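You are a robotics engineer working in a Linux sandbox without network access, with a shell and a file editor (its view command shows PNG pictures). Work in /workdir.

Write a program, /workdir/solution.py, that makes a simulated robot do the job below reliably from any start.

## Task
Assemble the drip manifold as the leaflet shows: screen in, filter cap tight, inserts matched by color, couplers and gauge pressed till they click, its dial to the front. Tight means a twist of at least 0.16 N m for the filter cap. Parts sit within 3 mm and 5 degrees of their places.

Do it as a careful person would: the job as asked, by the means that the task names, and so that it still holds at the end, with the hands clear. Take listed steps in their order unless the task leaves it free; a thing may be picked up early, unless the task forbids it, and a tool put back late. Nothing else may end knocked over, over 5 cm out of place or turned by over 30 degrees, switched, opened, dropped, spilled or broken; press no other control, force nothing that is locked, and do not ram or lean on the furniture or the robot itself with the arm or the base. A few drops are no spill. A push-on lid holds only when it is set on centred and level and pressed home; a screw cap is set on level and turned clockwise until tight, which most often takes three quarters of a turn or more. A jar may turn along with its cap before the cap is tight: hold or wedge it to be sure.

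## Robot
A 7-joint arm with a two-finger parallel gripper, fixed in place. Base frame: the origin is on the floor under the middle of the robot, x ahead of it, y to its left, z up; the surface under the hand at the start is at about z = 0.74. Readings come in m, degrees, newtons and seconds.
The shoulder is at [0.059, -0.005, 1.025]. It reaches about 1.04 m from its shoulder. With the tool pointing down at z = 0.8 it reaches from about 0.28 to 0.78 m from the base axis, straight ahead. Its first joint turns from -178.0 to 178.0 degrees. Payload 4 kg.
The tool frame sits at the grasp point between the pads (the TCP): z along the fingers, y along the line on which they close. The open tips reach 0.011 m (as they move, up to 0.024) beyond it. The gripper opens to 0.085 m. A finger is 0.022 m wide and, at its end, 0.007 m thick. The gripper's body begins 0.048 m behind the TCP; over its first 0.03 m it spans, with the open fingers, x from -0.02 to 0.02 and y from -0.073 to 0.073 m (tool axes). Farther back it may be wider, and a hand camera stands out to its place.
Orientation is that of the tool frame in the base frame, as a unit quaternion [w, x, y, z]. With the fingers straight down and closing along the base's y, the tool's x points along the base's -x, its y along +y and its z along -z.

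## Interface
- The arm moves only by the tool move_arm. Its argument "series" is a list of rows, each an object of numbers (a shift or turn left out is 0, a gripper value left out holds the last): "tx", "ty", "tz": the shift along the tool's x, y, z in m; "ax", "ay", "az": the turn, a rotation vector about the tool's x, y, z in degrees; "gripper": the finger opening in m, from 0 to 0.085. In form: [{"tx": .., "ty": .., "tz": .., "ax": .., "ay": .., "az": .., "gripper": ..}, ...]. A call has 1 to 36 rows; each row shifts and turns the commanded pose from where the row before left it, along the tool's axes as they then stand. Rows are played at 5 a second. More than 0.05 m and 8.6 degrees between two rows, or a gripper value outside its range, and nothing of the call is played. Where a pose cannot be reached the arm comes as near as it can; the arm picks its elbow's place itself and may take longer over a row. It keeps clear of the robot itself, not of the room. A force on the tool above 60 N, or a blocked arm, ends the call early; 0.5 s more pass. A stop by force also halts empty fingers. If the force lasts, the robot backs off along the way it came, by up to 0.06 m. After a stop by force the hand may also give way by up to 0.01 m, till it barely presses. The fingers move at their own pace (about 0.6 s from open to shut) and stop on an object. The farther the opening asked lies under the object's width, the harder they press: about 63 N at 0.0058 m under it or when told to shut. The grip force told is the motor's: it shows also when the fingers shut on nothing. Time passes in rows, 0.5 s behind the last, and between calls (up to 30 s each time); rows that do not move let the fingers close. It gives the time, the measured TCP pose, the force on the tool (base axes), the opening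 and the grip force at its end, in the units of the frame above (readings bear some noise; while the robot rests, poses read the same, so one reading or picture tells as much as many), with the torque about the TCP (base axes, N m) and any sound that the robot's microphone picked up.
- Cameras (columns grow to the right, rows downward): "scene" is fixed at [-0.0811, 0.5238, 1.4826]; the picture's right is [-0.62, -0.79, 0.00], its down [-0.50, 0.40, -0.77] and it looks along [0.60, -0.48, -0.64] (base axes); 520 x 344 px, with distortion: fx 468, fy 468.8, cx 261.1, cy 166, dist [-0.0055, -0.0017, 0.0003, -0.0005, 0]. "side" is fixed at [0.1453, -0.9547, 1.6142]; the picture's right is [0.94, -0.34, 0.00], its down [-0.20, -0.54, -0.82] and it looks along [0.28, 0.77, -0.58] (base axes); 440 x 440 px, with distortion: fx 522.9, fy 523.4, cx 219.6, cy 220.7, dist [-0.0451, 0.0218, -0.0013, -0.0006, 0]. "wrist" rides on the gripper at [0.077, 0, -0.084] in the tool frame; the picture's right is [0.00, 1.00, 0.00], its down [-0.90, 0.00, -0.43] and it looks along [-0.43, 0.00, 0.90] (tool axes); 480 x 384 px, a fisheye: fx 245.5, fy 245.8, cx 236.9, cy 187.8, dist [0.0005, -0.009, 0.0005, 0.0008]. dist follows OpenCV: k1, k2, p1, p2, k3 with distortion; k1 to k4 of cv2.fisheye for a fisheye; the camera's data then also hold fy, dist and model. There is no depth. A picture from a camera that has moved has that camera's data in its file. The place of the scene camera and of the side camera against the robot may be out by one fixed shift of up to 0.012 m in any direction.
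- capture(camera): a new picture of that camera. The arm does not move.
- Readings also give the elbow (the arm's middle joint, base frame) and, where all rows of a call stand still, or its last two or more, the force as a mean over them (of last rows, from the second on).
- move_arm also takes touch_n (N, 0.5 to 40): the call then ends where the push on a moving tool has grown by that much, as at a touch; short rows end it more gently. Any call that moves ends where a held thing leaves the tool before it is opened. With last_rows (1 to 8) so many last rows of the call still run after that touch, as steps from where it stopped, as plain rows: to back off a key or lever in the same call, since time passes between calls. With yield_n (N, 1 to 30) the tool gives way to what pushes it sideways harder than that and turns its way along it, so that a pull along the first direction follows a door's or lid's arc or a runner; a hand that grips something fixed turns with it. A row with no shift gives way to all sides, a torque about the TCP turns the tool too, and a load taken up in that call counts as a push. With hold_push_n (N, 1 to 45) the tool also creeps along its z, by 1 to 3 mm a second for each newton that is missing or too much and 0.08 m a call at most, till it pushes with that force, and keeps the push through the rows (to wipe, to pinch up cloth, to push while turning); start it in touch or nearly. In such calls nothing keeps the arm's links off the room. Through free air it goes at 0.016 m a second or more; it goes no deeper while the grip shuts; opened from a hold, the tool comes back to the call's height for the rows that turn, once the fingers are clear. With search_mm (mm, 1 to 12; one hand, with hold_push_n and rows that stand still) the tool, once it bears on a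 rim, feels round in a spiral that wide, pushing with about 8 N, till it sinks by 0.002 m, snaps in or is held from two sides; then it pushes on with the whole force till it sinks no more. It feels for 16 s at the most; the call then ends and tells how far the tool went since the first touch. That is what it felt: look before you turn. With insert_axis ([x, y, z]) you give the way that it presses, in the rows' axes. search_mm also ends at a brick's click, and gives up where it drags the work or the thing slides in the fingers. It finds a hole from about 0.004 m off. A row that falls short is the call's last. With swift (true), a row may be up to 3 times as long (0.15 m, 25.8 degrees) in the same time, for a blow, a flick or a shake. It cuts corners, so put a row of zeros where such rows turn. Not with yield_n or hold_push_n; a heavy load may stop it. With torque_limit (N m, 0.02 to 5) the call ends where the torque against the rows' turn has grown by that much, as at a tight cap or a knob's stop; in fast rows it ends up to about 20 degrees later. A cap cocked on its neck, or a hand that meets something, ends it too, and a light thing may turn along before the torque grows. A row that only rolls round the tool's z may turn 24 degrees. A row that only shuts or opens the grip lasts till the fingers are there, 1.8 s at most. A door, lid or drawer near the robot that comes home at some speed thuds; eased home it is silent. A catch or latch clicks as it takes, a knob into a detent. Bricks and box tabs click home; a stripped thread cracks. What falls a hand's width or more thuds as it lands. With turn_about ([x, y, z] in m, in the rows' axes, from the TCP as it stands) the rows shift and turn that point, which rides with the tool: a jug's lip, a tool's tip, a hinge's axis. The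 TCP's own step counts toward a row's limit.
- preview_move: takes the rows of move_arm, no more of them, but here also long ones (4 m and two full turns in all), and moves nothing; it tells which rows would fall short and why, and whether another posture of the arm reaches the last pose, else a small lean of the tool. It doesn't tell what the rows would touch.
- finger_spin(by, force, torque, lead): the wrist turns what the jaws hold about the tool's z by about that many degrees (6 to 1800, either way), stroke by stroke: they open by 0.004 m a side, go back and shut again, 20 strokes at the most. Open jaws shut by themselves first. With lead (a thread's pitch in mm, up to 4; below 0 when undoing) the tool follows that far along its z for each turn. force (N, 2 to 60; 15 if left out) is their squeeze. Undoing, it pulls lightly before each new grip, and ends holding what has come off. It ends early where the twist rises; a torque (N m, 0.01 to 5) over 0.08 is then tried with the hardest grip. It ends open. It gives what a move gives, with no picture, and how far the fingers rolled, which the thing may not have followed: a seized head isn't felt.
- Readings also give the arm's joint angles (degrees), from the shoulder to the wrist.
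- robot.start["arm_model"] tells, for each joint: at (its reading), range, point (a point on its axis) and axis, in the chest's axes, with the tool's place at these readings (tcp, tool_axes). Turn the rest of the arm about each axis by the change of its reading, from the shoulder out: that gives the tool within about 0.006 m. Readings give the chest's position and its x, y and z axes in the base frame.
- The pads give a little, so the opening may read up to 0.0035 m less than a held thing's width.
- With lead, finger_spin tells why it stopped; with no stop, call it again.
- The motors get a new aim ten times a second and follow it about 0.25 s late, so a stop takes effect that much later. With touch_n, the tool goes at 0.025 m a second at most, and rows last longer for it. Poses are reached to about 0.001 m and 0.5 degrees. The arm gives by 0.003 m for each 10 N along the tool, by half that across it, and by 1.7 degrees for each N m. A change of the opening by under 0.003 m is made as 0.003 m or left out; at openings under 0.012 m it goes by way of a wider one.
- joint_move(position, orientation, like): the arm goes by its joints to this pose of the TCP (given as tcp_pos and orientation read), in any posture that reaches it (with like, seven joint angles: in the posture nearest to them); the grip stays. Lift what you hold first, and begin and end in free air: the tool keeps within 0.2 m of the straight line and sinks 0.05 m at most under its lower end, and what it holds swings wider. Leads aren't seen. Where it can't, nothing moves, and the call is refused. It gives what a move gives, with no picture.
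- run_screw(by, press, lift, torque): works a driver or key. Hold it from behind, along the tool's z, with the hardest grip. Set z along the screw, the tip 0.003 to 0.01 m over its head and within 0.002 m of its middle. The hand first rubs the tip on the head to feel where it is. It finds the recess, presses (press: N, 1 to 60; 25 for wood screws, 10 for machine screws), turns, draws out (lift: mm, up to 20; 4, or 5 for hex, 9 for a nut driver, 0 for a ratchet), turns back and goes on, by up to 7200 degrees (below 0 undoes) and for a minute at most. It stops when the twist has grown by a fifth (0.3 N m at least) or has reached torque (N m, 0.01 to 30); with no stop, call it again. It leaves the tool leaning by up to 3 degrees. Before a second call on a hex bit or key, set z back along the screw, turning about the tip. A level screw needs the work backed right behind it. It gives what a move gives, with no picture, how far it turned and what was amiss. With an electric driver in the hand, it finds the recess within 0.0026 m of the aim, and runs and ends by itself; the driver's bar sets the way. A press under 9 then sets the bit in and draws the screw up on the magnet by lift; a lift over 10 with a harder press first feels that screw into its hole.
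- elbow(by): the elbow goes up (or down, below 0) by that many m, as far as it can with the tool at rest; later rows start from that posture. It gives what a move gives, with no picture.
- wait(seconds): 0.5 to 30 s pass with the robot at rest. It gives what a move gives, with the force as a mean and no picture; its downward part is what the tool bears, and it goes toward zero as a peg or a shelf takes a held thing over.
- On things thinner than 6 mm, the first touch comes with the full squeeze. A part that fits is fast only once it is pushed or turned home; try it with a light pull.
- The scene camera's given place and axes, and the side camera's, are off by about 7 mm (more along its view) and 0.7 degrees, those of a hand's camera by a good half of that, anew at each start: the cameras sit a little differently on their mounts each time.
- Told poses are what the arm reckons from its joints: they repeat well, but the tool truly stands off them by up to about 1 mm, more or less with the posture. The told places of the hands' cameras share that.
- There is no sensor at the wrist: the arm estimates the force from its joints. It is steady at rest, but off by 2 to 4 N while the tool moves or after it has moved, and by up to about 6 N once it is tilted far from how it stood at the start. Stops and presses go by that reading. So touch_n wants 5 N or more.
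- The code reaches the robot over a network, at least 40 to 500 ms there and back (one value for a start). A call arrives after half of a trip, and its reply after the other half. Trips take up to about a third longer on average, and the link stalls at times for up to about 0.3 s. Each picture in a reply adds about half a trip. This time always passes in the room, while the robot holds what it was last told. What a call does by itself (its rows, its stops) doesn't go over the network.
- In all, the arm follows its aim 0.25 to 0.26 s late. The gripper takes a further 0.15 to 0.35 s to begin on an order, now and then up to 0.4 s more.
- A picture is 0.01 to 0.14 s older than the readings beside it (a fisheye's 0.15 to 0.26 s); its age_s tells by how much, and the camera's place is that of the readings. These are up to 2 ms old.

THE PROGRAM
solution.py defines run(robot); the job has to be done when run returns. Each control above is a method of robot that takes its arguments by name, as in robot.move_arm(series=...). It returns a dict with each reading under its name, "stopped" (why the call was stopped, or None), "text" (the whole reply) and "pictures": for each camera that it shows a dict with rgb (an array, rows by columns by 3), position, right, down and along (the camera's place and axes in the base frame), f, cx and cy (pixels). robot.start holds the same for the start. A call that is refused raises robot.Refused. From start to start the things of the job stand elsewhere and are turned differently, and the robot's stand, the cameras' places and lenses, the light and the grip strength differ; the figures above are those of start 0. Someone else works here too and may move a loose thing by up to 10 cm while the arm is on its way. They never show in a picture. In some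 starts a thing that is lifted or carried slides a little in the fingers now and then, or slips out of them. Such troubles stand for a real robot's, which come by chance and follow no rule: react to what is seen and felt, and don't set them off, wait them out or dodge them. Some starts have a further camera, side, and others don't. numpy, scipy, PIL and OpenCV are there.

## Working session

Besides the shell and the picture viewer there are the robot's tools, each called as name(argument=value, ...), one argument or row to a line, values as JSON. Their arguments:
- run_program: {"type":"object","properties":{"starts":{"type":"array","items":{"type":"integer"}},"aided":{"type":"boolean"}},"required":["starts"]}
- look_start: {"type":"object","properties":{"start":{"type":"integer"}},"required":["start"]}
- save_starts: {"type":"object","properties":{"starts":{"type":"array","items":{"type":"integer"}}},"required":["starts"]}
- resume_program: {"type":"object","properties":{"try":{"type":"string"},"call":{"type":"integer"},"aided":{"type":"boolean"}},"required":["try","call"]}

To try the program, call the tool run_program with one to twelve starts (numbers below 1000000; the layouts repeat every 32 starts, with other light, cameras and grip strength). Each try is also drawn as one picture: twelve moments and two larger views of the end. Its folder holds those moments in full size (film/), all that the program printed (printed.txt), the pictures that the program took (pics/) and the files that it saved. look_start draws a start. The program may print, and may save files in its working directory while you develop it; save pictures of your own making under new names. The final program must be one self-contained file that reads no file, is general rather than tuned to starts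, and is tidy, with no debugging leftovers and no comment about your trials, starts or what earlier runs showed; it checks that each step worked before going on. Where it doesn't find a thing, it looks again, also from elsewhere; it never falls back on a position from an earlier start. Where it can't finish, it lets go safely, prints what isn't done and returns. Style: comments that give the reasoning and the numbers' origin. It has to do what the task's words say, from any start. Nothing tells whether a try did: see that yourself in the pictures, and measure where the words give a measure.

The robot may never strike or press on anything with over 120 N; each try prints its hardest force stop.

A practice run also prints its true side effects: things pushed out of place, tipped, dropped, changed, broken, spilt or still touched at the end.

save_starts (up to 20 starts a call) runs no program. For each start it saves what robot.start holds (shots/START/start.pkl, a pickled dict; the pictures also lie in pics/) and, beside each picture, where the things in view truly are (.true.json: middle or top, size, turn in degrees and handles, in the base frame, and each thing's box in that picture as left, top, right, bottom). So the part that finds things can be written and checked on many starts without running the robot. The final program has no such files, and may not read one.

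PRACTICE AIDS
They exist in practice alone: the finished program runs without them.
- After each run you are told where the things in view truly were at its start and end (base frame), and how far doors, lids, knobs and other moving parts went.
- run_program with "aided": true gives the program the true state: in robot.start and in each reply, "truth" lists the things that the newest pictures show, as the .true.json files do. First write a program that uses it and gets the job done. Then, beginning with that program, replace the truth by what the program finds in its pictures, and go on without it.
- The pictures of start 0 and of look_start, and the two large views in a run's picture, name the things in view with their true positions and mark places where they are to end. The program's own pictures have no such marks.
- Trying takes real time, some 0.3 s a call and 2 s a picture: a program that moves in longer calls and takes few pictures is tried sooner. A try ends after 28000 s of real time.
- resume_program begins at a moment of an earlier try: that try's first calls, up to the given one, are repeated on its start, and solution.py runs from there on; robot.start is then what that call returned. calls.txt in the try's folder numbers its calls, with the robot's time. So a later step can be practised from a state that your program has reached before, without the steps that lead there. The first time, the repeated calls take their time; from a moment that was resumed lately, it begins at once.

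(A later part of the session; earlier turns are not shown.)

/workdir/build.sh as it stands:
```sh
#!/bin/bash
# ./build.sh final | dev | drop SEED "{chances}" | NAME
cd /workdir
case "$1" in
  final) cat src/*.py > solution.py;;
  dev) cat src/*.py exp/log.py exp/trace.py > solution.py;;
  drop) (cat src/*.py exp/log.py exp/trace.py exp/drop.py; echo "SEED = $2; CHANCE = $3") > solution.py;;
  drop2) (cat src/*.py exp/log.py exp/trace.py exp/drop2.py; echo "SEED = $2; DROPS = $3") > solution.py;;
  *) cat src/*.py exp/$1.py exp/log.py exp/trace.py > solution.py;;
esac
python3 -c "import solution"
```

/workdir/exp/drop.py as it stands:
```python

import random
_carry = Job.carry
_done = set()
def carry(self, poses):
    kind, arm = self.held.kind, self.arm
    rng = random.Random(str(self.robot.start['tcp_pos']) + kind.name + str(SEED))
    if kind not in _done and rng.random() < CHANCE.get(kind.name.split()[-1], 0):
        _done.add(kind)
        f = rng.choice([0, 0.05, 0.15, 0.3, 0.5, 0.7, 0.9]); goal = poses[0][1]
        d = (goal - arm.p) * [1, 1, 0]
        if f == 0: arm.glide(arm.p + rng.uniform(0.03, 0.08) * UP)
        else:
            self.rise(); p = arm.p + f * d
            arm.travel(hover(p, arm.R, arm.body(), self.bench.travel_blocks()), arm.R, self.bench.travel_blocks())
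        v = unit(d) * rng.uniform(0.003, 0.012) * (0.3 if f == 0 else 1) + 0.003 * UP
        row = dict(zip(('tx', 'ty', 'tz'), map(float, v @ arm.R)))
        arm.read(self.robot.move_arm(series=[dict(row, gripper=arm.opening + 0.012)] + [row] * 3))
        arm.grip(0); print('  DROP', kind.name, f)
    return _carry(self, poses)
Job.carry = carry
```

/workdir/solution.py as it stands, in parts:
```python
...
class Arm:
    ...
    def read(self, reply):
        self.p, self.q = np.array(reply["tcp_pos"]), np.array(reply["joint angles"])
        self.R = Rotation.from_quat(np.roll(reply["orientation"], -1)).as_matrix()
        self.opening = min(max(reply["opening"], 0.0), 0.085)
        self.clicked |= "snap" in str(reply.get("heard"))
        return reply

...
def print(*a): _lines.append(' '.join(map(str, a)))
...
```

```bash
cd /workdir; sed -n 50,68p runs/027_start44/trace.txt | cut -c1-230; echo ...; sed -n 84,160p runs/027_start47/trace.txt | cut -c1-230; grep -n "nudge (" runs/027_*/trace.txt
```

```text
  the red insert is not in the fingers as it should be
      port [ 0.1 -0.   0.2] agree 0.52
      port [ 0.2  0.  -0. ] agree 0.51
      port [-0.  -0.1  0. ] agree 0.56
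    [178] inspect none
    [188] find red insert at [0.7039 0.0099 0.7471] (2, 22, 0, np.float64(0.77), 'vs truth [ 0.9 -1.1  0.1] tilt 90 yaw 22.0')
      nudge ('t0 r0', array([-3.2, -3.8, 31.1]), array([-46. ,  38.6,   0. ]), True)
    [192] confirm red insert score 0.71 (agree 0.83) moved [-0.4  0.5 -0. ] vs truth [ 0.5 -0.5  0.1] tilt 90 yaw 22.0
    [195] slide moved [-44.3  36.4   0. ] F [1.8, -5.2, 8.0]
    [196] nudge 
    [206] find red insert at [0.6641 0.0477 0.7471] (2, 22, 0, np.float64(0.73), 'vs truth [ 0.1 -1.3  0.1] tilt 90 yaw 22.0')
    [211] confirm red insert score 0.83 (agree 0.88) moved [-0.3  0.7 -0.1] vs truth [-0.2 -0.5 -0. ] tilt 90 yaw 22.0
    [215] confirm red insert score 0.63 (agree 0.75) moved [ 0.   0.7 -0.2] vs truth [-0.1  0.2 -0.2] tilt 90 yaw 22.0
    [217] take t50 r0 lean 40 open 0.0136 off [-0.2  0.   0.2] q [  32   65    4   76   55   63 -134]
    [223] look_in_hand shift [-0.1  0.4 -0.3] rot [-0.1 -0.2  0.1] agree 0.70 t40L r0 vs truth [-0.3 -0.2  0.6] tilt 2 yaw 45.0
      port [ 0.4 -0.1 -0.1] agree 0.51
    [225] lower short -3.4 xy [-0.5  0.1] F [0.5, -4.3, 0.8]
      port [0.3 0.1 0.1] agree 0.54
    [231] inspect score 0.60 over home -0.4 yaw 0.0 vs truth [ 0.2 -0.1 -0.2] tilt 0 yaw 49.0
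...
    [308] take t0 r0 lean 0 open 0.0136 off [-0.2  0.   0.5] q [-12  50   0  78   0  52  -3]
  DROP green insert 0.15
  the green insert is not in the fingers as it should be
      port [ 0.2 -0.   0. ] agree 0.56
      port [ 0.2 -0.  -0. ] agree 0.58
      port [ 0.   0.  -0.2] agree 0.60
    [322] inspect none
    [332] find green insert at [ 0.6028 -0.0848  0.7467] (2, 266, 0, np.float64(0.59), 'vs truth [-1.2 -0.8 -0.3] tilt 90 yaw -91.0')
      nudge ('t0 r0', array([ 0.4,  5. , 31.1]), array([-59.8,   4.6,   0. ]), True)
    [336] confirm green insert score 0.62 (agree 0.87) moved [ 1.3 -1.8  0. ] vs truth [ 0.1 -2.5 -0.3] tilt 90 yaw -91.0
    [339] slide moved [-55.1   4.7  -0.1] F [4.3, -0.8, 7.7]
    [340] nudge 
    [350] find green insert at [ 0.5483 -0.0816  0.7466] (2, 267, 0, np.float64(0.81), 'vs truth [ 0.3 -0.6 -0.4] tilt 90 yaw -92.0')
    [354] confirm green insert score 0.55 (agree 0.75) moved [ 0.2 -0.2 -0. ] vs truth [ 0.5 -0.8 -0.4] tilt 90 yaw -92.0
    [358] confirm green insert score 0.56 (agree 0.72) moved [-0.6 -0.  -0.1] vs truth [-0.1 -0.8 -0.5] tilt 90 yaw -92.0
    [359] take t30L r-0 lean 60 open 0.0136 off [ 0.6  0.  -0. ] q [-8 67  0 52  2 91  5]
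    [365] look_in_hand shift [-0.2 -0.1 -0.1] rot [-0.  -0.6 -0. ] agree 0.75 t60 r-0 vs truth [ 0.4 -0.7 -0.3] tilt 180 yaw 29.0
      port [-0.1 -0.1  0. ] agree 0.74
    [367] lower short -1.6 xy [0.2 0.2] F [0.2, 2.7, 5.1]
      port [ 0.3  0.1 -0.2] agree 0.58
    [375] inspect score 0.57 over home -0.2 yaw 0.0 vs truth [ 0.1 -0.5 -0.4] tilt 180 yaw 34.0
green insert fitted
    [375] find blue insert at [ 0.658  -0.1226  0.7607] (0, 0, 0, np.float64(0.6), 'vs truth [-0.  -0.6 -0.3] tilt 0 yaw -94.0')
    [380] confirm blue insert score 0.62 (agree 0.98) moved [ 0.5 -0.3 -0. ] vs truth [ 0.4 -0.9 -0.3] tilt 0 yaw -94.0
    [384] confirm blue insert score 0.59 (agree 0.87) moved [-0.3  0.1  0. ] vs truth [ 0.2 -0.8 -0.3] tilt 0 yaw -94.0
    [386] take t0 r-0 lean 0 open 0.0136 off [ 0.8  0.  -0.2] q [-11  55   1  66  -2  59  -2]
   [389] move_arm ['heard: thud']
  DROP blue insert 0.3
  the blue insert is not in the fingers as it should be
      port [ 0.2  0.  -0.2] agree 0.54
      port [ 0.3 -0.3  0. ] agree 0.56
      port [-0.1  0.  -0.3] agree 0.63
    [400] inspect none
    [410] find blue insert at [ 0.6257 -0.0881  0.7467] (2, 85, 0, np.float64(0.89), 'vs truth [-0.3 -0.1 -0.3] tilt 90 yaw 86.0')
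      nudge ('t0 r0', array([ 0.3,  5. , 31.1]), array([-59.9,   3.8,   0. ]), True)
    [414] confirm blue insert score 0.64 (agree 0.84) moved [-0.1 -0.3  0. ] vs truth [-0.4 -0.4 -0.3] tilt 90 yaw 86.0
    [417] slide moved [-56.    3.8 -13.2] F [4.1, -2.0, 9.0]
    [418] nudge 
    [428] find blue insert at [ 0.6082 -0.099   0.7466] (2, 89, 0, np.float64(0.82), 'vs truth [ 0.2 -0.  -0.4] tilt 90 yaw -90.0')
      nudge ('t0 r0', array([32.1,  9. , 21.4]), array([-65. ,   0.1,   0. ]), False)
    [432] confirm blue insert score 0.90 (agree 0.97) moved [ 0.1 -0.3 -0. ] vs truth [ 0.3 -0.3 -0.4] tilt 90 yaw -90.0
    [436] nudge 
    [446] find blue insert at [ 0.5516 -0.1081  0.7466] (2, 295, 0, np.float64(0.85), 'vs truth [-0.4 -1.1 -0.4] tilt 90 yaw -65.0')
    [450] confirm blue insert score 0.66 (agree 0.93) moved [ 0.   0.2 -0.1] vs truth [-0.4 -0.9 -0.5] tilt 90 yaw -65.0
    [454] confirm blue insert score 0.74 (agree 0.96) moved [ 1.7  0.9 -0.2] vs truth [ 1.3 -0.  -0.7] tilt 90 yaw -65.0
    [456] take t40L r-0 lean 50 open 0.0136 off [-0.7  0.  -0.4] q [ -32   46    3  124 -109   38  -15]
    [460] look_in_hand shift [ 0.4 -0.1  0.7] rot [-0.   0.4 -0. ] agree 0.67 t50 r0 vs truth [-0.2  0.3 -2.6] tilt 0 yaw 120.0
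      port [ 0.1  0.  -0.1] agree 0.73
    [462] lower short -3.4 xy [-0.4  0.9] F [0.2, 3.8, 0.7]
      port [ 0.   0.  -0.3] agree 0.52
    [470] inspect score 0.59 over home 0.2 yaw 0.0 vs truth [ 0.1 -0.3 -0. ] tilt 0 yaw 126.0
blue insert fitted
    [470] find hose coupler at [ 0.5875 -0.2245  0.7677] (0, 0, 0, np.float64(0.83), 'vs truth [ 0.5 -0.5 -0.3] tilt 0 yaw -61.0')
    [476] confirm hose coupler score 0.74 (agree 0.89) moved [ 0.1  0.3 -0. ] vs truth [ 0.7 -0.3 -0.3] tilt 0 yaw -61.0
    [480] confirm hose coupler score 0.74 (agree 0.90) moved [ 0.  -0.   0.1] vs truth [ 0.7 -0.3 -0.2] tilt 0 yaw -61.0
    [481] take t0 r0 lean 0 open 0.0332 off [-0.   0.  -0.6] q [-23  52   1  78  -1  50  -6]
  DROP hose coupler 0.5
  the hose coupler is not in the fingers as it should be
      port [-0.1 -0.1 -0.3] agree 0.61
      port [ 0.2 -0.1 -0. ] agree 0.63
      port [-0.  -0.1 -0.1] agree 0.56
    [497] inspect none
    [507] find hose coupler at [ 0.4475 -0.0208  0.7563] (1, 277, 0, np.float64(0.69), 'vs truth [ 0.5 -0.8  0.3] tilt 90 yaw -83.0')
    [511] confirm hose coupler score 0.68 (agree 0.82) moved [-0.  -0.2 -0.2] vs truth [ 0.5 -1.   0. ] tilt 90 yaw -83.0
    [515] confirm hose coupler score 0.55 (agree 0.85) moved [0.6 0.2 0. ] vs truth [ 1.1 -0.8  0.1] tilt 90 yaw -83.0
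    [517] take t40L r-0 lean 50 open 0.0340 off [ 0.   0.  -0.2] q [ 0 61  1 74  3 85  5]
  a pose is out of reach
    [521] lower short -0.4 xy [ 0.6 -0.6] F [-0.4, -1.2, 0.7]
    [523] set_down 
      port [ 0.   0.1 -0.3] agree 0.60
      port [ 0.1  0.  -0.1] agree 0.64
      port [-0.  -0.2 -0.3] agree 0.56
    [535] inspect none
    [545] find hose coupler at [0.5157 0.1382 0.7561] (1, 0, 0, np.float64(0.87), 'vs truth [ 0.7 -0.8  0.1] tilt 90 yaw 0.0')
    [549] confirm hose coupler score 0.73 (agree 0.81) moved [ 0.1  0.1 -0.2] vs truth [ 0.8 -0.7 -0.1] tilt 90 yaw 0.0
    [553] confirm hose coupler score 0.85 (agree 0.97) moved [0.1 0.6 0.2] vs truth [ 0.9 -0.1  0.1] tilt 90 yaw 0.0
    [555] take t40L r-0 lean 50 open 0.0340 off [-0.5  0.   0.2] q [37 59  1 80 32 71 35]
runs/027_start44/trace.txt:56:      nudge ('t0 r0', array([-3.2, -3.8, 31.1]), array([-46. ,  38.6,   0. ]), True)
runs/027_start44/trace.txt:198:      nudge ('t0 r0', array([ 3.2, 14.1, 34.3]), array([30., 52.,  0.]), True)
runs/027_start47/trace.txt:92:      nudge ('t0 r0', array([ 0.4,  5. , 31.1]), array([-59.8,   4.6,   0. ]), True)
runs/027_start47/trace.txt:118:      nudge ('t0 r0', array([ 0.3,  5. , 31.1]), array([-59.9,   3.8,   0. ]), True)
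runs/027_start47/trace.txt:123:      nudge ('t0 r0', array([32.1,  9. , 21.4]), array([-65. ,   0.1,   0. ]), False)
```

```bash
cd /workdir; ./build.sh final; awk 'length > 130 {print FILENAME": "FNR": "length}' solution.py; python3 -m pyflakes solution.py 2>&1 | head; python3 - <<'E'
import ast,re,collections
src=open('solution.py').read()
t=ast.parse(src)
names=collections.Counter(re.findall(r'[A-Za-z_][A-Za-z_0-9]*',src))
for n in ast.walk(t):
    if isinstance(n,(ast.FunctionDef,ast.ClassDef)) and names[n.name]<2: print('unused def',n.name)
    if isinstance(n,ast.Name) and isinstance(n.ctx,ast.Store) and names[n.id]<2: print('unused',n.id,n.lineno)
    if isinstance(n,ast.Attribute) and isinstance(n.ctx,ast.Store) and names[n.attr]<2: print('unused attr',n.attr,n.lineno)
for f in ast.walk(t):
    if isinstance(f,ast.FunctionDef):
        used={n.id for n in ast.walk(f) if isinstance(n,ast.Name) and isinstance(n.ctx,ast.Load)}
        for a in f.args.args:
            if a.arg not in used and a.arg!='self': print('unused arg',f.name,a.arg)
        for n in ast.walk(f):
            if isinstance(n,ast.Name) and isinstance(n.ctx,ast.Store) and n.id not in used and n.id!='_': print('unused local',f.name,n.id)
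E
grep -n -i "open(\|truth\|pickle\|trial\|start [0-9]" solution.py; wc solution.py
```

```text
python3.13: No module named pyflakes
unused def run
 1636 11513 86472 solution.py
```

run_program(
  starts=[64,65,66,71,77,83],
)

```text
start 64: the program ran to its end; ended at 635 s after 278 calls; force stops 0; side effects: none; picture: runs/028_start64/film.png
truly, at the start (base frame, m): filter screen middle [0.4, 0.317, 0.775], turned -75.0 degrees; red flow insert middle [0.617, -0.184, 0.761], turned -93.0 degrees; green flow insert middle [0.525, -0.179, 0.761], turned -93.0 degrees; blue flow insert middle [0.571, -0.182, 0.761], turned -93.0 degrees; filter cap middle [0.574, 0.398, 0.762], turned -109.0 degrees; pressure gauge middle [0.669, -0.187, 0.781], turned -93.0 degrees; hose coupler middle [0.395, -0.164, 0.768], turned -59.0 degrees; hose coupler middle [0.583, -0.303, 0.768], turned -82.0 degrees; hose coupler middle [0.762, -0.253, 0.768], turned -58.0 degrees; drip manifold middle [0.54, 0.09, 0.779], turned -90.0 degrees; parts holder middle [0.597, -0.183, 0.751], turned -93.0 degrees; leaflet middle [0.853, 0.028, 0.873], turned -77.0 degrees
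truly, at the end (base frame, m): filter screen middle [0.54, 0.216, 0.807], turned -91.0 degrees; red flow insert middle [0.54, 0.06, 0.816], turned -78.0 degrees; green flow insert middle [0.54, -0.005, 0.816], turned -78.0 degrees; blue flow insert middle [0.54, -0.069, 0.816], turned -92.0 degrees; filter cap middle [0.54, 0.215, 0.826], turned -121.0 degrees; pressure gauge middle [0.54, 0.135, 0.828], turned -91.0 degrees; hose coupler middle [0.54, 0.06, 0.826], turned -29.0 degrees; hose coupler middle [0.54, -0.005, 0.826], turned -111.0 degrees; hose coupler middle [0.54, -0.07, 0.826], turned -13.0 degrees; drip manifold middle [0.54, 0.09, 0.779], turned -90.0 degrees; leaflet middle [0.853, 0.028, 0.873], turned -77.0 degrees; parts holder middle [0.596, -0.183, 0.751], turned -93.0 degrees
filter screen fitted
filter cap fitted
red insert fitted
green insert fitted
blue insert fitted
hose coupler fitted
hose coupler fitted
hose coupler fitted
pressure gauge fitted

start 65: the program ran to its end; ended at 631 s after 293 calls; force stops 0; side effects: none; picture: runs/028_start65/film.png
truly, at the start (base frame, m): filter screen middle [0.458, 0.407, 0.775], turned -82.0 degrees; red flow insert middle [0.597, -0.134, 0.761], turned -83.0 degrees; green flow insert middle [0.506, -0.145, 0.761], turned -83.0 degrees; blue flow insert middle [0.552, -0.139, 0.761], turned -83.0 degrees; filter cap middle [0.629, 0.399, 0.762], turned -174.0 degrees; pressure gauge middle [0.649, -0.128, 0.781], turned -83.0 degrees; hose coupler middle [0.457, -0.236, 0.768], turned -85.0 degrees; hose coupler middle [0.64, -0.239, 0.768], turned -89.0 degrees; hose coupler middle [0.705, -0.273, 0.756], turned -96.0 degrees; drip manifold middle [0.59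, 0.14, 0.779], turned -90.0 degrees
truly, at the end (base frame, m): filter screen middle [0.589, 0.265, 0.807], turned -97.0 degrees; red flow insert middle [0.59, 0.11, 0.816], turned -54.0 degrees; green flow insert middle [0.589, 0.045, 0.816], turned -69.0 degrees; blue flow insert middle [0.589, -0.02, 0.816], turned -69.0 degrees; filter cap middle [0.59, 0.265, 0.826], turned 174.0 degrees; pressure gauge middle [0.59, 0.185, 0.828], turned -90.0 degrees; hose coupler middle [0.589, 0.11, 0.826], turned -41.0 degrees; hose coupler middle [0.589, 0.045, 0.826], turned 0.0 degrees; hose coupler middle [0.589, -0.02, 0.826], turned -180.0 degrees; drip manifold middle [0.589, 0.14, 0.779], turned -90.0 degrees; leaflet middle [0.865, 0.045, 0.873], turned -98.0 degrees; parts holder middle [0.577, -0.136, 0.751], turned -83.0 degrees
filter screen fitted
filter cap fitted
red insert fitted
green insert fitted
blue insert fitted
hose coupler fitted
hose coupler fitted
hose coupler fitted
pressure gauge fitted

start 66: the program ran to its end; ended at 836 s after 384 calls; force stops 0; side effects: none; picture: runs/028_start66/film.png
truly, at the start (base frame, m): filter screen middle [0.541, 0.429, 0.775], turned 55.0 degrees; red flow insert middle [0.7, -0.032, 0.761], turned -90.0 degrees; green flow insert middle [0.608, -0.032, 0.761], turned -90.0 degrees; blue flow insert middle [0.654, -0.032, 0.761], turned -90.0 degrees; filter cap middle [0.699, 0.517, 0.762], turned -87.0 degrees; pressure gauge middle [0.752, -0.032, 0.781], turned -90.0 degrees; hose coupler middle [0.54, -0.109, 0.768], turned -83.0 degrees; hose coupler middle [0.644, -0.117, 0.756], turned 127.0 degrees; hose coupler middle [0.752, -0.128, 0.756], turned 177.0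 degrees; parts holder middle [0.68, -0.032, 0.751], turned -90.0 degrees
truly, at the end (base frame, m): filter screen middle [0.639, 0.366, 0.807], turned 41.0 degrees; red flow insert middle [0.64, 0.21, 0.816], turned -75.0 degrees; green flow insert middle [0.64, 0.145, 0.816], turned -75.0 degrees; blue flow insert middle [0.64, 0.08, 0.816], turned -75.0 degrees; filter cap middle [0.64, 0.365, 0.826], turned -99.0 degrees; pressure gauge middle [0.64, 0.285, 0.828], turned -91.0 degrees; hose coupler middle [0.64, 0.21, 0.826], turned -53.0 degrees; hose coupler middle [0.64, 0.145, 0.826], turned -180.0 degrees; hose coupler middle [0.64, 0.08, 0.826], turned -164.0 degrees; drip manifold middle [0.64, 0.24, 0.779], turned -90.0 degrees; leaflet middle [0.967, 0.148, 0.873], turned -100.0 degrees; parts holder middle [0.68, -0.032, 0.751], turned -90.0 degrees
filter screen fitted
filter cap fitted
red insert fitted
green insert fitted
blue insert fitted
hose coupler fitted
hose coupler fitted
hose coupler fitted
pressure gauge fitted

start 71: the program ran to its end; ended at 707 s after 326 calls; force stops 0; side effects: none; picture: runs/028_start71/film.png
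truly, at the start (base frame, m): filter screen middle [0.561, 0.508, 0.775], turned 16.0 degrees; red flow insert middle [0.625, -0.073, 0.761], turned -92.0 degrees; green flow insert middle [0.533, -0.07, 0.761], turned -92.0 degrees; blue flow insert middle [0.579, -0.071, 0.761], turned -92.0 degrees; filter cap middle [0.633, 0.459, 0.762], turned -99.0 degrees; pressure gauge middle [0.677, -0.075, 0.781], turned -92.0 degrees; hose coupler middle [0.57, -0.179, 0.768], turned -83.0 degrees; hose coupler middle [0.626, -0.191, 0.768], turned -80.0 degrees; hose coupler middle [0.769, -0.139, 0.768], turned -62.0 degrees; drip manifold middle [0.59, 0.19, 0.779], turned -90.0 degrees; parts holder middle [0.605, -0.072, 0.751], turned -92.0 degrees; leaflet middle [0.882, 0.137, 0.873], turned -96.0 degrees
truly, at the end (base frame, m): filter screen middle [0.59, 0.316, 0.807], turned 1.0 degrees; red flow insert middle [0.59, 0.16, 0.816], turned -77.0 degrees; green flow insert middle [0.59, 0.096, 0.816], turned -61.0 degrees; blue flow insert middle [0.59, 0.03, 0.816], turned -76.0 degrees; filter cap middle [0.59, 0.315, 0.826], turned -96.0 degrees; pressure gauge middle [0.59, 0.235, 0.828], turned -90.0 degrees; hose coupler middle [0.59, 0.16, 0.826], turned -54.0 degrees; hose coupler middle [0.59, 0.095, 0.826], turned -5.0 degrees; hose coupler middle [0.59, 0.03, 0.826], turned -15.0 degrees; drip manifold middle [0.59, 0.19, 0.779], turned -90.0 degrees; leaflet middle [0.882, 0.137, 0.873], turned -96.0 degrees; parts holder middle [0.605, -0.072, 0.751], turned -92.0 degrees
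filter screen fitted
  the filter cap is not where it was
filter cap fitted
red insert fitted
green insert fitted
blue insert fitted
hose coupler fitted
hose coupler fitted
hose coupler fitted
pressure gauge fitted

start 77: the program ran to its end; ended at 729 s after 320 calls; force stops 0; side effects: none; picture: runs/028_start77/film.png
truly, at the start (base frame, m): filter screen middle [0.491, 0.425, 0.775], turned 33.0 degrees; red flow insert middle [0.571, -0.129, 0.761], turned -98.0 degrees; green flow insert middle [0.48, -0.116, 0.761], turned -98.0 degrees; blue flow insert middle [0.526, -0.122, 0.761], turned -98.0 degrees; filter cap middle [0.591, 0.397, 0.762], turned -112.0 degrees; pressure gauge middle [0.623, -0.136, 0.781], turned -98.0 degrees; hose coupler middle [0.482, -0.231, 0.768], turned -120.0 degrees; hose coupler middle [0.562, -0.212, 0.768], turned -84.0 degrees; hose coupler middle [0.68, -0.237, 0.768], turned -78.0 degrees; drip manifold middle [0.54, 0.14, 0.779], turned -90.0 degrees
truly, at the end (base frame, m): filter screen middle [0.54, 0.266, 0.807], turned 17.0 degrees; red flow insert middle [0.54, 0.11, 0.816], turned -67.0 degrees; green flow insert middle [0.54, 0.045, 0.816], turned -82.0 degrees; blue flow insert middle [0.54, -0.02, 0.816], turned -83.0 degrees; filter cap middle [0.54, 0.265, 0.826], turned -110.0 degrees; pressure gauge middle [0.54, 0.185, 0.828], turned -90.0 degrees; hose coupler middle [0.54, 0.11, 0.826], turned -24.0 degrees; hose coupler middle [0.54, 0.045, 0.826], turned 6.0 degrees; hose coupler middle [0.54, -0.02, 0.826], turned -123.0 degrees; drip manifold middle [0.54, 0.14, 0.779], turned -90.0 degrees; leaflet middle [0.851, 0.023, 0.873], turned -88.0 degrees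; parts holder middle [0.551, -0.126, 0.751], turned -98.0 degrees
filter screen fitted
filter cap fitted
red insert fitted
green insert fitted
blue insert fitted
  the hose coupler is not where it was
hose coupler fitted
hose coupler fitted
hose coupler fitted
pressure gauge fitted

start 83: the program ran to its end; ended at 688 s after 323 calls; force stops 0; side effects: none; picture: runs/028_start83/film.png
truly, at the start (base frame, m): filter screen middle [0.541, 0.261, 0.775], turned -98.0 degrees; red flow insert middle [0.662, -0.175, 0.761], turned -93.0 degrees; green flow insert middle [0.57, -0.171, 0.761], turned -93.0 degrees; blue flow insert middle [0.616, -0.173, 0.761], turned -93.0 degrees; filter cap middle [0.647, 0.417, 0.762], turned -72.0 degrees; pressure gauge middle [0.714, -0.178, 0.781], turned -93.0 degrees; hose coupler middle [0.487, -0.236, 0.756], turned 34.0 degrees; hose coupler middle [0.627, -0.314, 0.768], turned -56.0 degrees; hose coupler middle [0.701, -0.3, 0.768], turned -121.0 degrees; drip manifold middle [0.64, 0.09, 0.779], turned -90.0 degrees
truly, at the end (base frame, m): filter screen middle [0.639, 0.216, 0.807], turned -114.0 degrees; red flow insert middle [0.64, 0.06, 0.816], turned -78.0 degrees; green flow insert middle [0.64, -0.005, 0.816], turned -78.0 degrees; blue flow insert middle [0.64, -0.07, 0.816], turned -77.0 degrees; filter cap middle [0.64, 0.215, 0.826], turned -97.0 degrees; pressure gauge middle [0.64, 0.135, 0.828], turned -91.0 degrees; hose coupler middle [0.64, 0.06, 0.826], turned 28.0 degrees; hose coupler middle [0.64, -0.005, 0.826], turned -86.0 degrees; hose coupler middle [0.64, -0.07, 0.826], turned -46.0 degrees; drip manifold middle [0.64, 0.09, 0.779], turned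 -90.0 degrees; leaflet middle [0.962, 0.014, 0.873], turned -93.0 degrees; parts holder middle [0.641, -0.174, 0.751], turned -93.0 degrees
filter screen fitted
  the filter cap is not where it was
filter cap fitted
red insert fitted
green insert fitted
blue insert fitted
hose coupler fitted
hose coupler fitted
hose coupler fitted
pressure gauge fitted
```

run_program(
  starts=[20,21,22,23,24,25],
)

```text
start 20: the program ran to its end; ended at 788 s after 315 calls; force stops 0; side effects: none; picture: runs/029_start20/film.png
truly, at the start (base frame, m): filter screen middle [0.639, 0.267, 0.775], turned 159.0 degrees; red flow insert middle [0.614, -0.123, 0.761], turned -96.0 degrees; green flow insert middle [0.523, -0.114, 0.761], turned -96.0 degrees; blue flow insert middle [0.569, -0.118, 0.761], turned -96.0 degrees; filter cap middle [0.57, 0.455, 0.762], turned -102.0 degrees; pressure gauge middle [0.666, -0.128, 0.781], turned -96.0 degrees; hose coupler middle [0.459, -0.138, 0.768], turned -100.0 degrees; hose coupler middle [0.557, -0.226, 0.768], turned -118.0 degrees; hose coupler middle [0.644, -0.213, 0.756], turned -15.0 degrees; parts holder middle [0.595, -0.121, 0.751], turned -96.0 degrees; drip manifold middle [0.54, 0.14, 0.779], turned -90.0 degrees; leaflet middle [0.809, 0.003, 0.873], turned -91.0 degrees
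truly, at the end (base frame, m): filter screen middle [0.54, 0.266, 0.807], turned 159.0 degrees; red flow insert middle [0.54, 0.11, 0.816], turned -66.0 degrees; green flow insert middle [0.54, 0.045, 0.816], turned -80.0 degrees; blue flow insert middle [0.54, -0.02, 0.816], turned -80.0 degrees; filter cap middle [0.54, 0.265, 0.826], turned -113.0 degrees; pressure gauge middle [0.54, 0.185, 0.828], turned -91.0 degrees; hose coupler middle [0.54, 0.11, 0.826], turned -70.0 degrees; hose coupler middle [0.54, 0.045, 0.826], turned -21.0 degrees; hose coupler middle [0.54, -0.02, 0.826], turned -150.0 degrees; drip manifold middle [0.54, 0.14, 0.779], turned -90.0 degrees; leaflet middle [0.809, 0.003, 0.873], turned -91.0 degrees; parts holder middle [0.594, -0.121, 0.751], turned -96.0 degrees
filter screen fitted
filter cap fitted
red insert fitted
green insert fitted
blue insert fitted
hose coupler fitted
hose coupler fitted
  the hose coupler is not where it was
hose coupler fitted
pressure gauge fitted

start 21: the program ran to its end; ended at 682 s after 314 calls; force stops 0; side effects: none; picture: runs/029_start21/film.png
truly, at the start (base frame, m): filter screen middle [0.485, 0.395, 0.775], turned -152.0 degrees; red flow insert middle [0.619, -0.024, 0.761], turned -94.0 degrees; green flow insert middle [0.527, -0.018, 0.761], turned -94.0 degrees; blue flow insert middle [0.573, -0.021, 0.761], turned -94.0 degrees; filter cap middle [0.627, 0.537, 0.762], turned -18.0 degrees; pressure gauge middle [0.671, -0.028, 0.781], turned -94.0 degrees; hose coupler middle [0.46, -0.065, 0.768], turned -92.0 degrees; hose coupler middle [0.592, -0.173, 0.756], turned 169.0 degrees; hose coupler middle [0.679, -0.117, 0.768], turned -62.0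 degrees
truly, at the end (base frame, m): filter screen middle [0.589, 0.365, 0.807], turned -167.0 degrees; red flow insert middle [0.59, 0.21, 0.816], turned -80.0 degrees; green flow insert middle [0.59, 0.145, 0.816], turned -79.0 degrees; blue flow insert middle [0.59, 0.08, 0.816], turned -79.0 degrees; filter cap middle [0.59, 0.365, 0.826], turned -33.0 degrees; pressure gauge middle [0.59, 0.285, 0.828], turned -90.0 degrees; hose coupler middle [0.59, 0.21, 0.826], turned -59.0 degrees; hose coupler middle [0.59, 0.145, 0.826], turned -179.0 degrees; hose coupler middle [0.59, 0.08, 0.826], turned 26.0 degrees; drip manifold middle [0.59, 0.24, 0.779], turned -90.0 degrees; leaflet middle [0.908, 0.18, 0.873], turned -96.0 degrees; parts holder middle [0.599, -0.023, 0.751], turned -94.0 degrees
filter screen fitted
filter cap fitted
red insert fitted
green insert fitted
blue insert fitted
hose coupler fitted
hose coupler fitted
hose coupler fitted
pressure gauge fitted

start 22: the program ran to its end; ended at 713 s after 325 calls; force stops 0; side effects: none; picture: runs/029_start22/film.png
truly, at the start (base frame, m): filter screen middle [0.491, 0.364, 0.775], turned -43.0 degrees; red flow insert middle [0.618, -0.129, 0.761], turned -92.0 degrees; green flow insert middle [0.526, -0.127, 0.761], turned -92.0 degrees; blue flow insert middle [0.572, -0.128, 0.761], turned -92.0 degrees; filter cap middle [0.628, 0.435, 0.762], turned -169.0 degrees; pressure gauge middle [0.67, -0.131, 0.781], turned -92.0 degrees; hose coupler middle [0.436, -0.141, 0.756], turned -57.0 degrees; hose coupler middle [0.557, -0.216, 0.756], turned -37.0 degrees; hose coupler middle [0.674, -0.258, 0.768], turned -98.0 degrees; drip manifold middle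 [0.59, 0.14, 0.779], turned -90.0 degrees
truly, at the end (base frame, m): filter screen middle [0.59, 0.264, 0.807], turned -58.0 degrees; red flow insert middle [0.59, 0.11, 0.816], turned -61.0 degrees; green flow insert middle [0.59, 0.045, 0.816], turned -76.0 degrees; blue flow insert middle [0.59, -0.02, 0.816], turned -76.0 degrees; filter cap middle [0.59, 0.265, 0.826], turned 178.0 degrees; pressure gauge middle [0.59, 0.185, 0.828], turned -91.0 degrees; hose coupler middle [0.59, 0.11, 0.826], turned 30.0 degrees; hose coupler middle [0.59, 0.045, 0.826], turned -180.0 degrees; hose coupler middle [0.59, -0.02, 0.826], turned -131.0 degrees; drip manifold middle [0.59, 0.14, 0.779], turned -90.0 degrees; leaflet middle [0.873, 0.058, 0.873], turned -82.0 degrees; parts holder middle [0.598, -0.129, 0.751], turned -92.0 degrees
filter screen fitted
filter cap fitted
red insert fitted
green insert fitted
blue insert fitted
hose coupler fitted
hose coupler fitted
hose coupler fitted
pressure gauge fitted

start 23: the program ran to its end; ended at 796 s after 334 calls; force stops 0; side effects: none; picture: runs/029_start23/film.png
truly, at the start (base frame, m): filter screen middle [0.555, 0.378, 0.775], turned 175.0 degrees; red flow insert middle [0.692, -0.181, 0.761], turned -95.0 degrees; green flow insert middle [0.6, -0.172, 0.761], turned -95.0 degrees; blue flow insert middle [0.646, -0.177, 0.761], turned -95.0 degrees; filter cap middle [0.692, 0.419, 0.762], turned -3.0 degrees; pressure gauge middle [0.743, -0.186, 0.781], turned -95.0 degrees; hose coupler middle [0.499, -0.262, 0.768], turned -65.0 degrees; hose coupler middle [0.607, -0.26, 0.756], turned 180.0 degrees; hose coupler middle [0.702, -0.246, 0.768], turned -95.0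 degrees; drip manifold middle [0.64, 0.09, 0.779], turned -90.0 degrees
truly, at the end (base frame, m): filter screen middle [0.64, 0.216, 0.807], turned 166.0 degrees; red flow insert middle [0.64, 0.061, 0.816], turned -79.0 degrees; green flow insert middle [0.641, -0.004, 0.816], turned -79.0 degrees; blue flow insert middle [0.641, -0.069, 0.816], turned -79.0 degrees; filter cap middle [0.639, 0.216, 0.826], turned -17.0 degrees; pressure gauge middle [0.64, 0.136, 0.828], turned -91.0 degrees; hose coupler middle [0.64, 0.061, 0.826], turned -36.0 degrees; hose coupler middle [0.64, -0.004, 0.826], turned 180.0 degrees; hose coupler middle [0.641, -0.069, 0.826], turned -63.0 degrees; drip manifold middle [0.64, 0.091, 0.779], turned -90.0 degrees; leaflet middle [0.898, 0.032, 0.873], turned -92.0 degrees; parts holder middle [0.671, -0.179, 0.751], turned -95.0 degrees
filter screen fitted
filter cap fitted
red insert fitted
green insert fitted
blue insert fitted
hose coupler fitted
hose coupler fitted
hose coupler fitted
pressure gauge fitted

start 24: the program ran to its end; ended at 730 s after 328 calls; force stops 0; side effects: none; picture: runs/029_start24/film.png
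truly, at the start (base frame, m): filter screen middle [0.492, 0.268, 0.775], turned -93.0 degrees; red flow insert middle [0.638, -0.192, 0.761], turned -84.0 degrees; green flow insert middle [0.546, -0.201, 0.761], turned -84.0 degrees; blue flow insert middle [0.592, -0.196, 0.761], turned -84.0 degrees; filter cap middle [0.624, 0.416, 0.762], turned -89.0 degrees; pressure gauge middle [0.689, -0.187, 0.781], turned -84.0 degrees; hose coupler middle [0.47, -0.244, 0.768], turned -80.0 degrees; hose coupler middle [0.597, -0.305, 0.756], turned 153.0 degrees; hose coupler middle [0.707, -0.286, 0.768], turned -99.0 degrees; drip manifold middle [0.59, 0.09, 0.779], turned -90.0 degrees; parts holder middle [0.618, -0.194, 0.751], turned -84.0 degrees; leaflet middle [0.87, -0.069, 0.873], turned -98.0 degrees
truly, at the end (base frame, m): filter screen middle [0.59, 0.216, 0.807], turned -109.0 degrees; red flow insert middle [0.59, 0.06, 0.816], turned -71.0 degrees; green flow insert middle [0.59, -0.005, 0.816], turned -71.0 degrees; blue flow insert middle [0.59, -0.07, 0.816], turned -85.0 degrees; filter cap middle [0.59, 0.215, 0.826], turned -101.0 degrees; pressure gauge middle [0.59, 0.135, 0.828], turned -91.0 degrees; hose coupler middle [0.59, 0.06, 0.826], turned -50.0 degrees; hose coupler middle [0.59, -0.005, 0.826], turned -178.0 degrees; hose coupler middle [0.59, -0.07, 0.826], turned -146.0 degrees; drip manifold middle [0.59, 0.09, 0.779], turned -90.0 degrees; leaflet middle [0.87, -0.069, 0.873], turned -98.0 degrees; parts holder middle [0.617, -0.194, 0.751], turned -85.0 degrees
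filter screen fitted
filter cap fitted
red insert fitted
green insert fitted
blue insert fitted
hose coupler fitted
hose coupler fitted
hose coupler fitted
pressure gauge fitted

start 25: the program ran to its end; ended at 711 s after 336 calls; force stops 0; side effects: none; picture: runs/029_start25/film.png
truly, at the start (base frame, m): filter screen middle [0.478, 0.502, 0.775], turned -52.0 degrees; red flow insert middle [0.625, -0.064, 0.761], turned -91.0 degrees; green flow insert middle [0.533, -0.062, 0.761], turned -91.0 degrees; blue flow insert middle [0.579, -0.063, 0.761], turned -91.0 degrees; filter cap middle [0.64, 0.502, 0.762], turned 149.0 degrees; pressure gauge middle [0.677, -0.065, 0.781], turned -91.0 degrees; hose coupler middle [0.518, -0.149, 0.768], turned -71.0 degrees; hose coupler middle [0.605, -0.185, 0.756], turned -100.0 degrees; hose coupler middle [0.688, -0.151, 0.756], turned 165.0 degrees
truly, at the end (base frame, m): filter screen middle [0.591, 0.315, 0.807], turned -68.0 degrees; red flow insert middle [0.591, 0.16, 0.816], turned -76.0 degrees; green flow insert middle [0.59, 0.095, 0.816], turned -61.0 degrees; blue flow insert middle [0.59, 0.03, 0.816], turned -91.0 degrees; filter cap middle [0.59, 0.315, 0.826], turned 126.0 degrees; pressure gauge middle [0.59, 0.235, 0.828], turned -90.0 degrees; hose coupler middle [0.59, 0.16, 0.826], turned -42.0 degrees; hose coupler middle [0.59, 0.095, 0.826], turned -178.0 degrees; hose coupler middle [0.59, 0.03, 0.826], turned -166.0 degrees; drip manifold middle [0.59, 0.19, 0.779], turned -90.0 degrees; parts holder middle [0.605, -0.064, 0.751], turned -91.0 degrees; leaflet middle [0.905, 0.078, 0.873], turned -110.0 degrees
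filter screen fitted
filter cap fitted
red insert fitted
green insert fitted
blue insert fitted
hose coupler fitted
hose coupler fitted
hose coupler fitted
pressure gauge fitted
```

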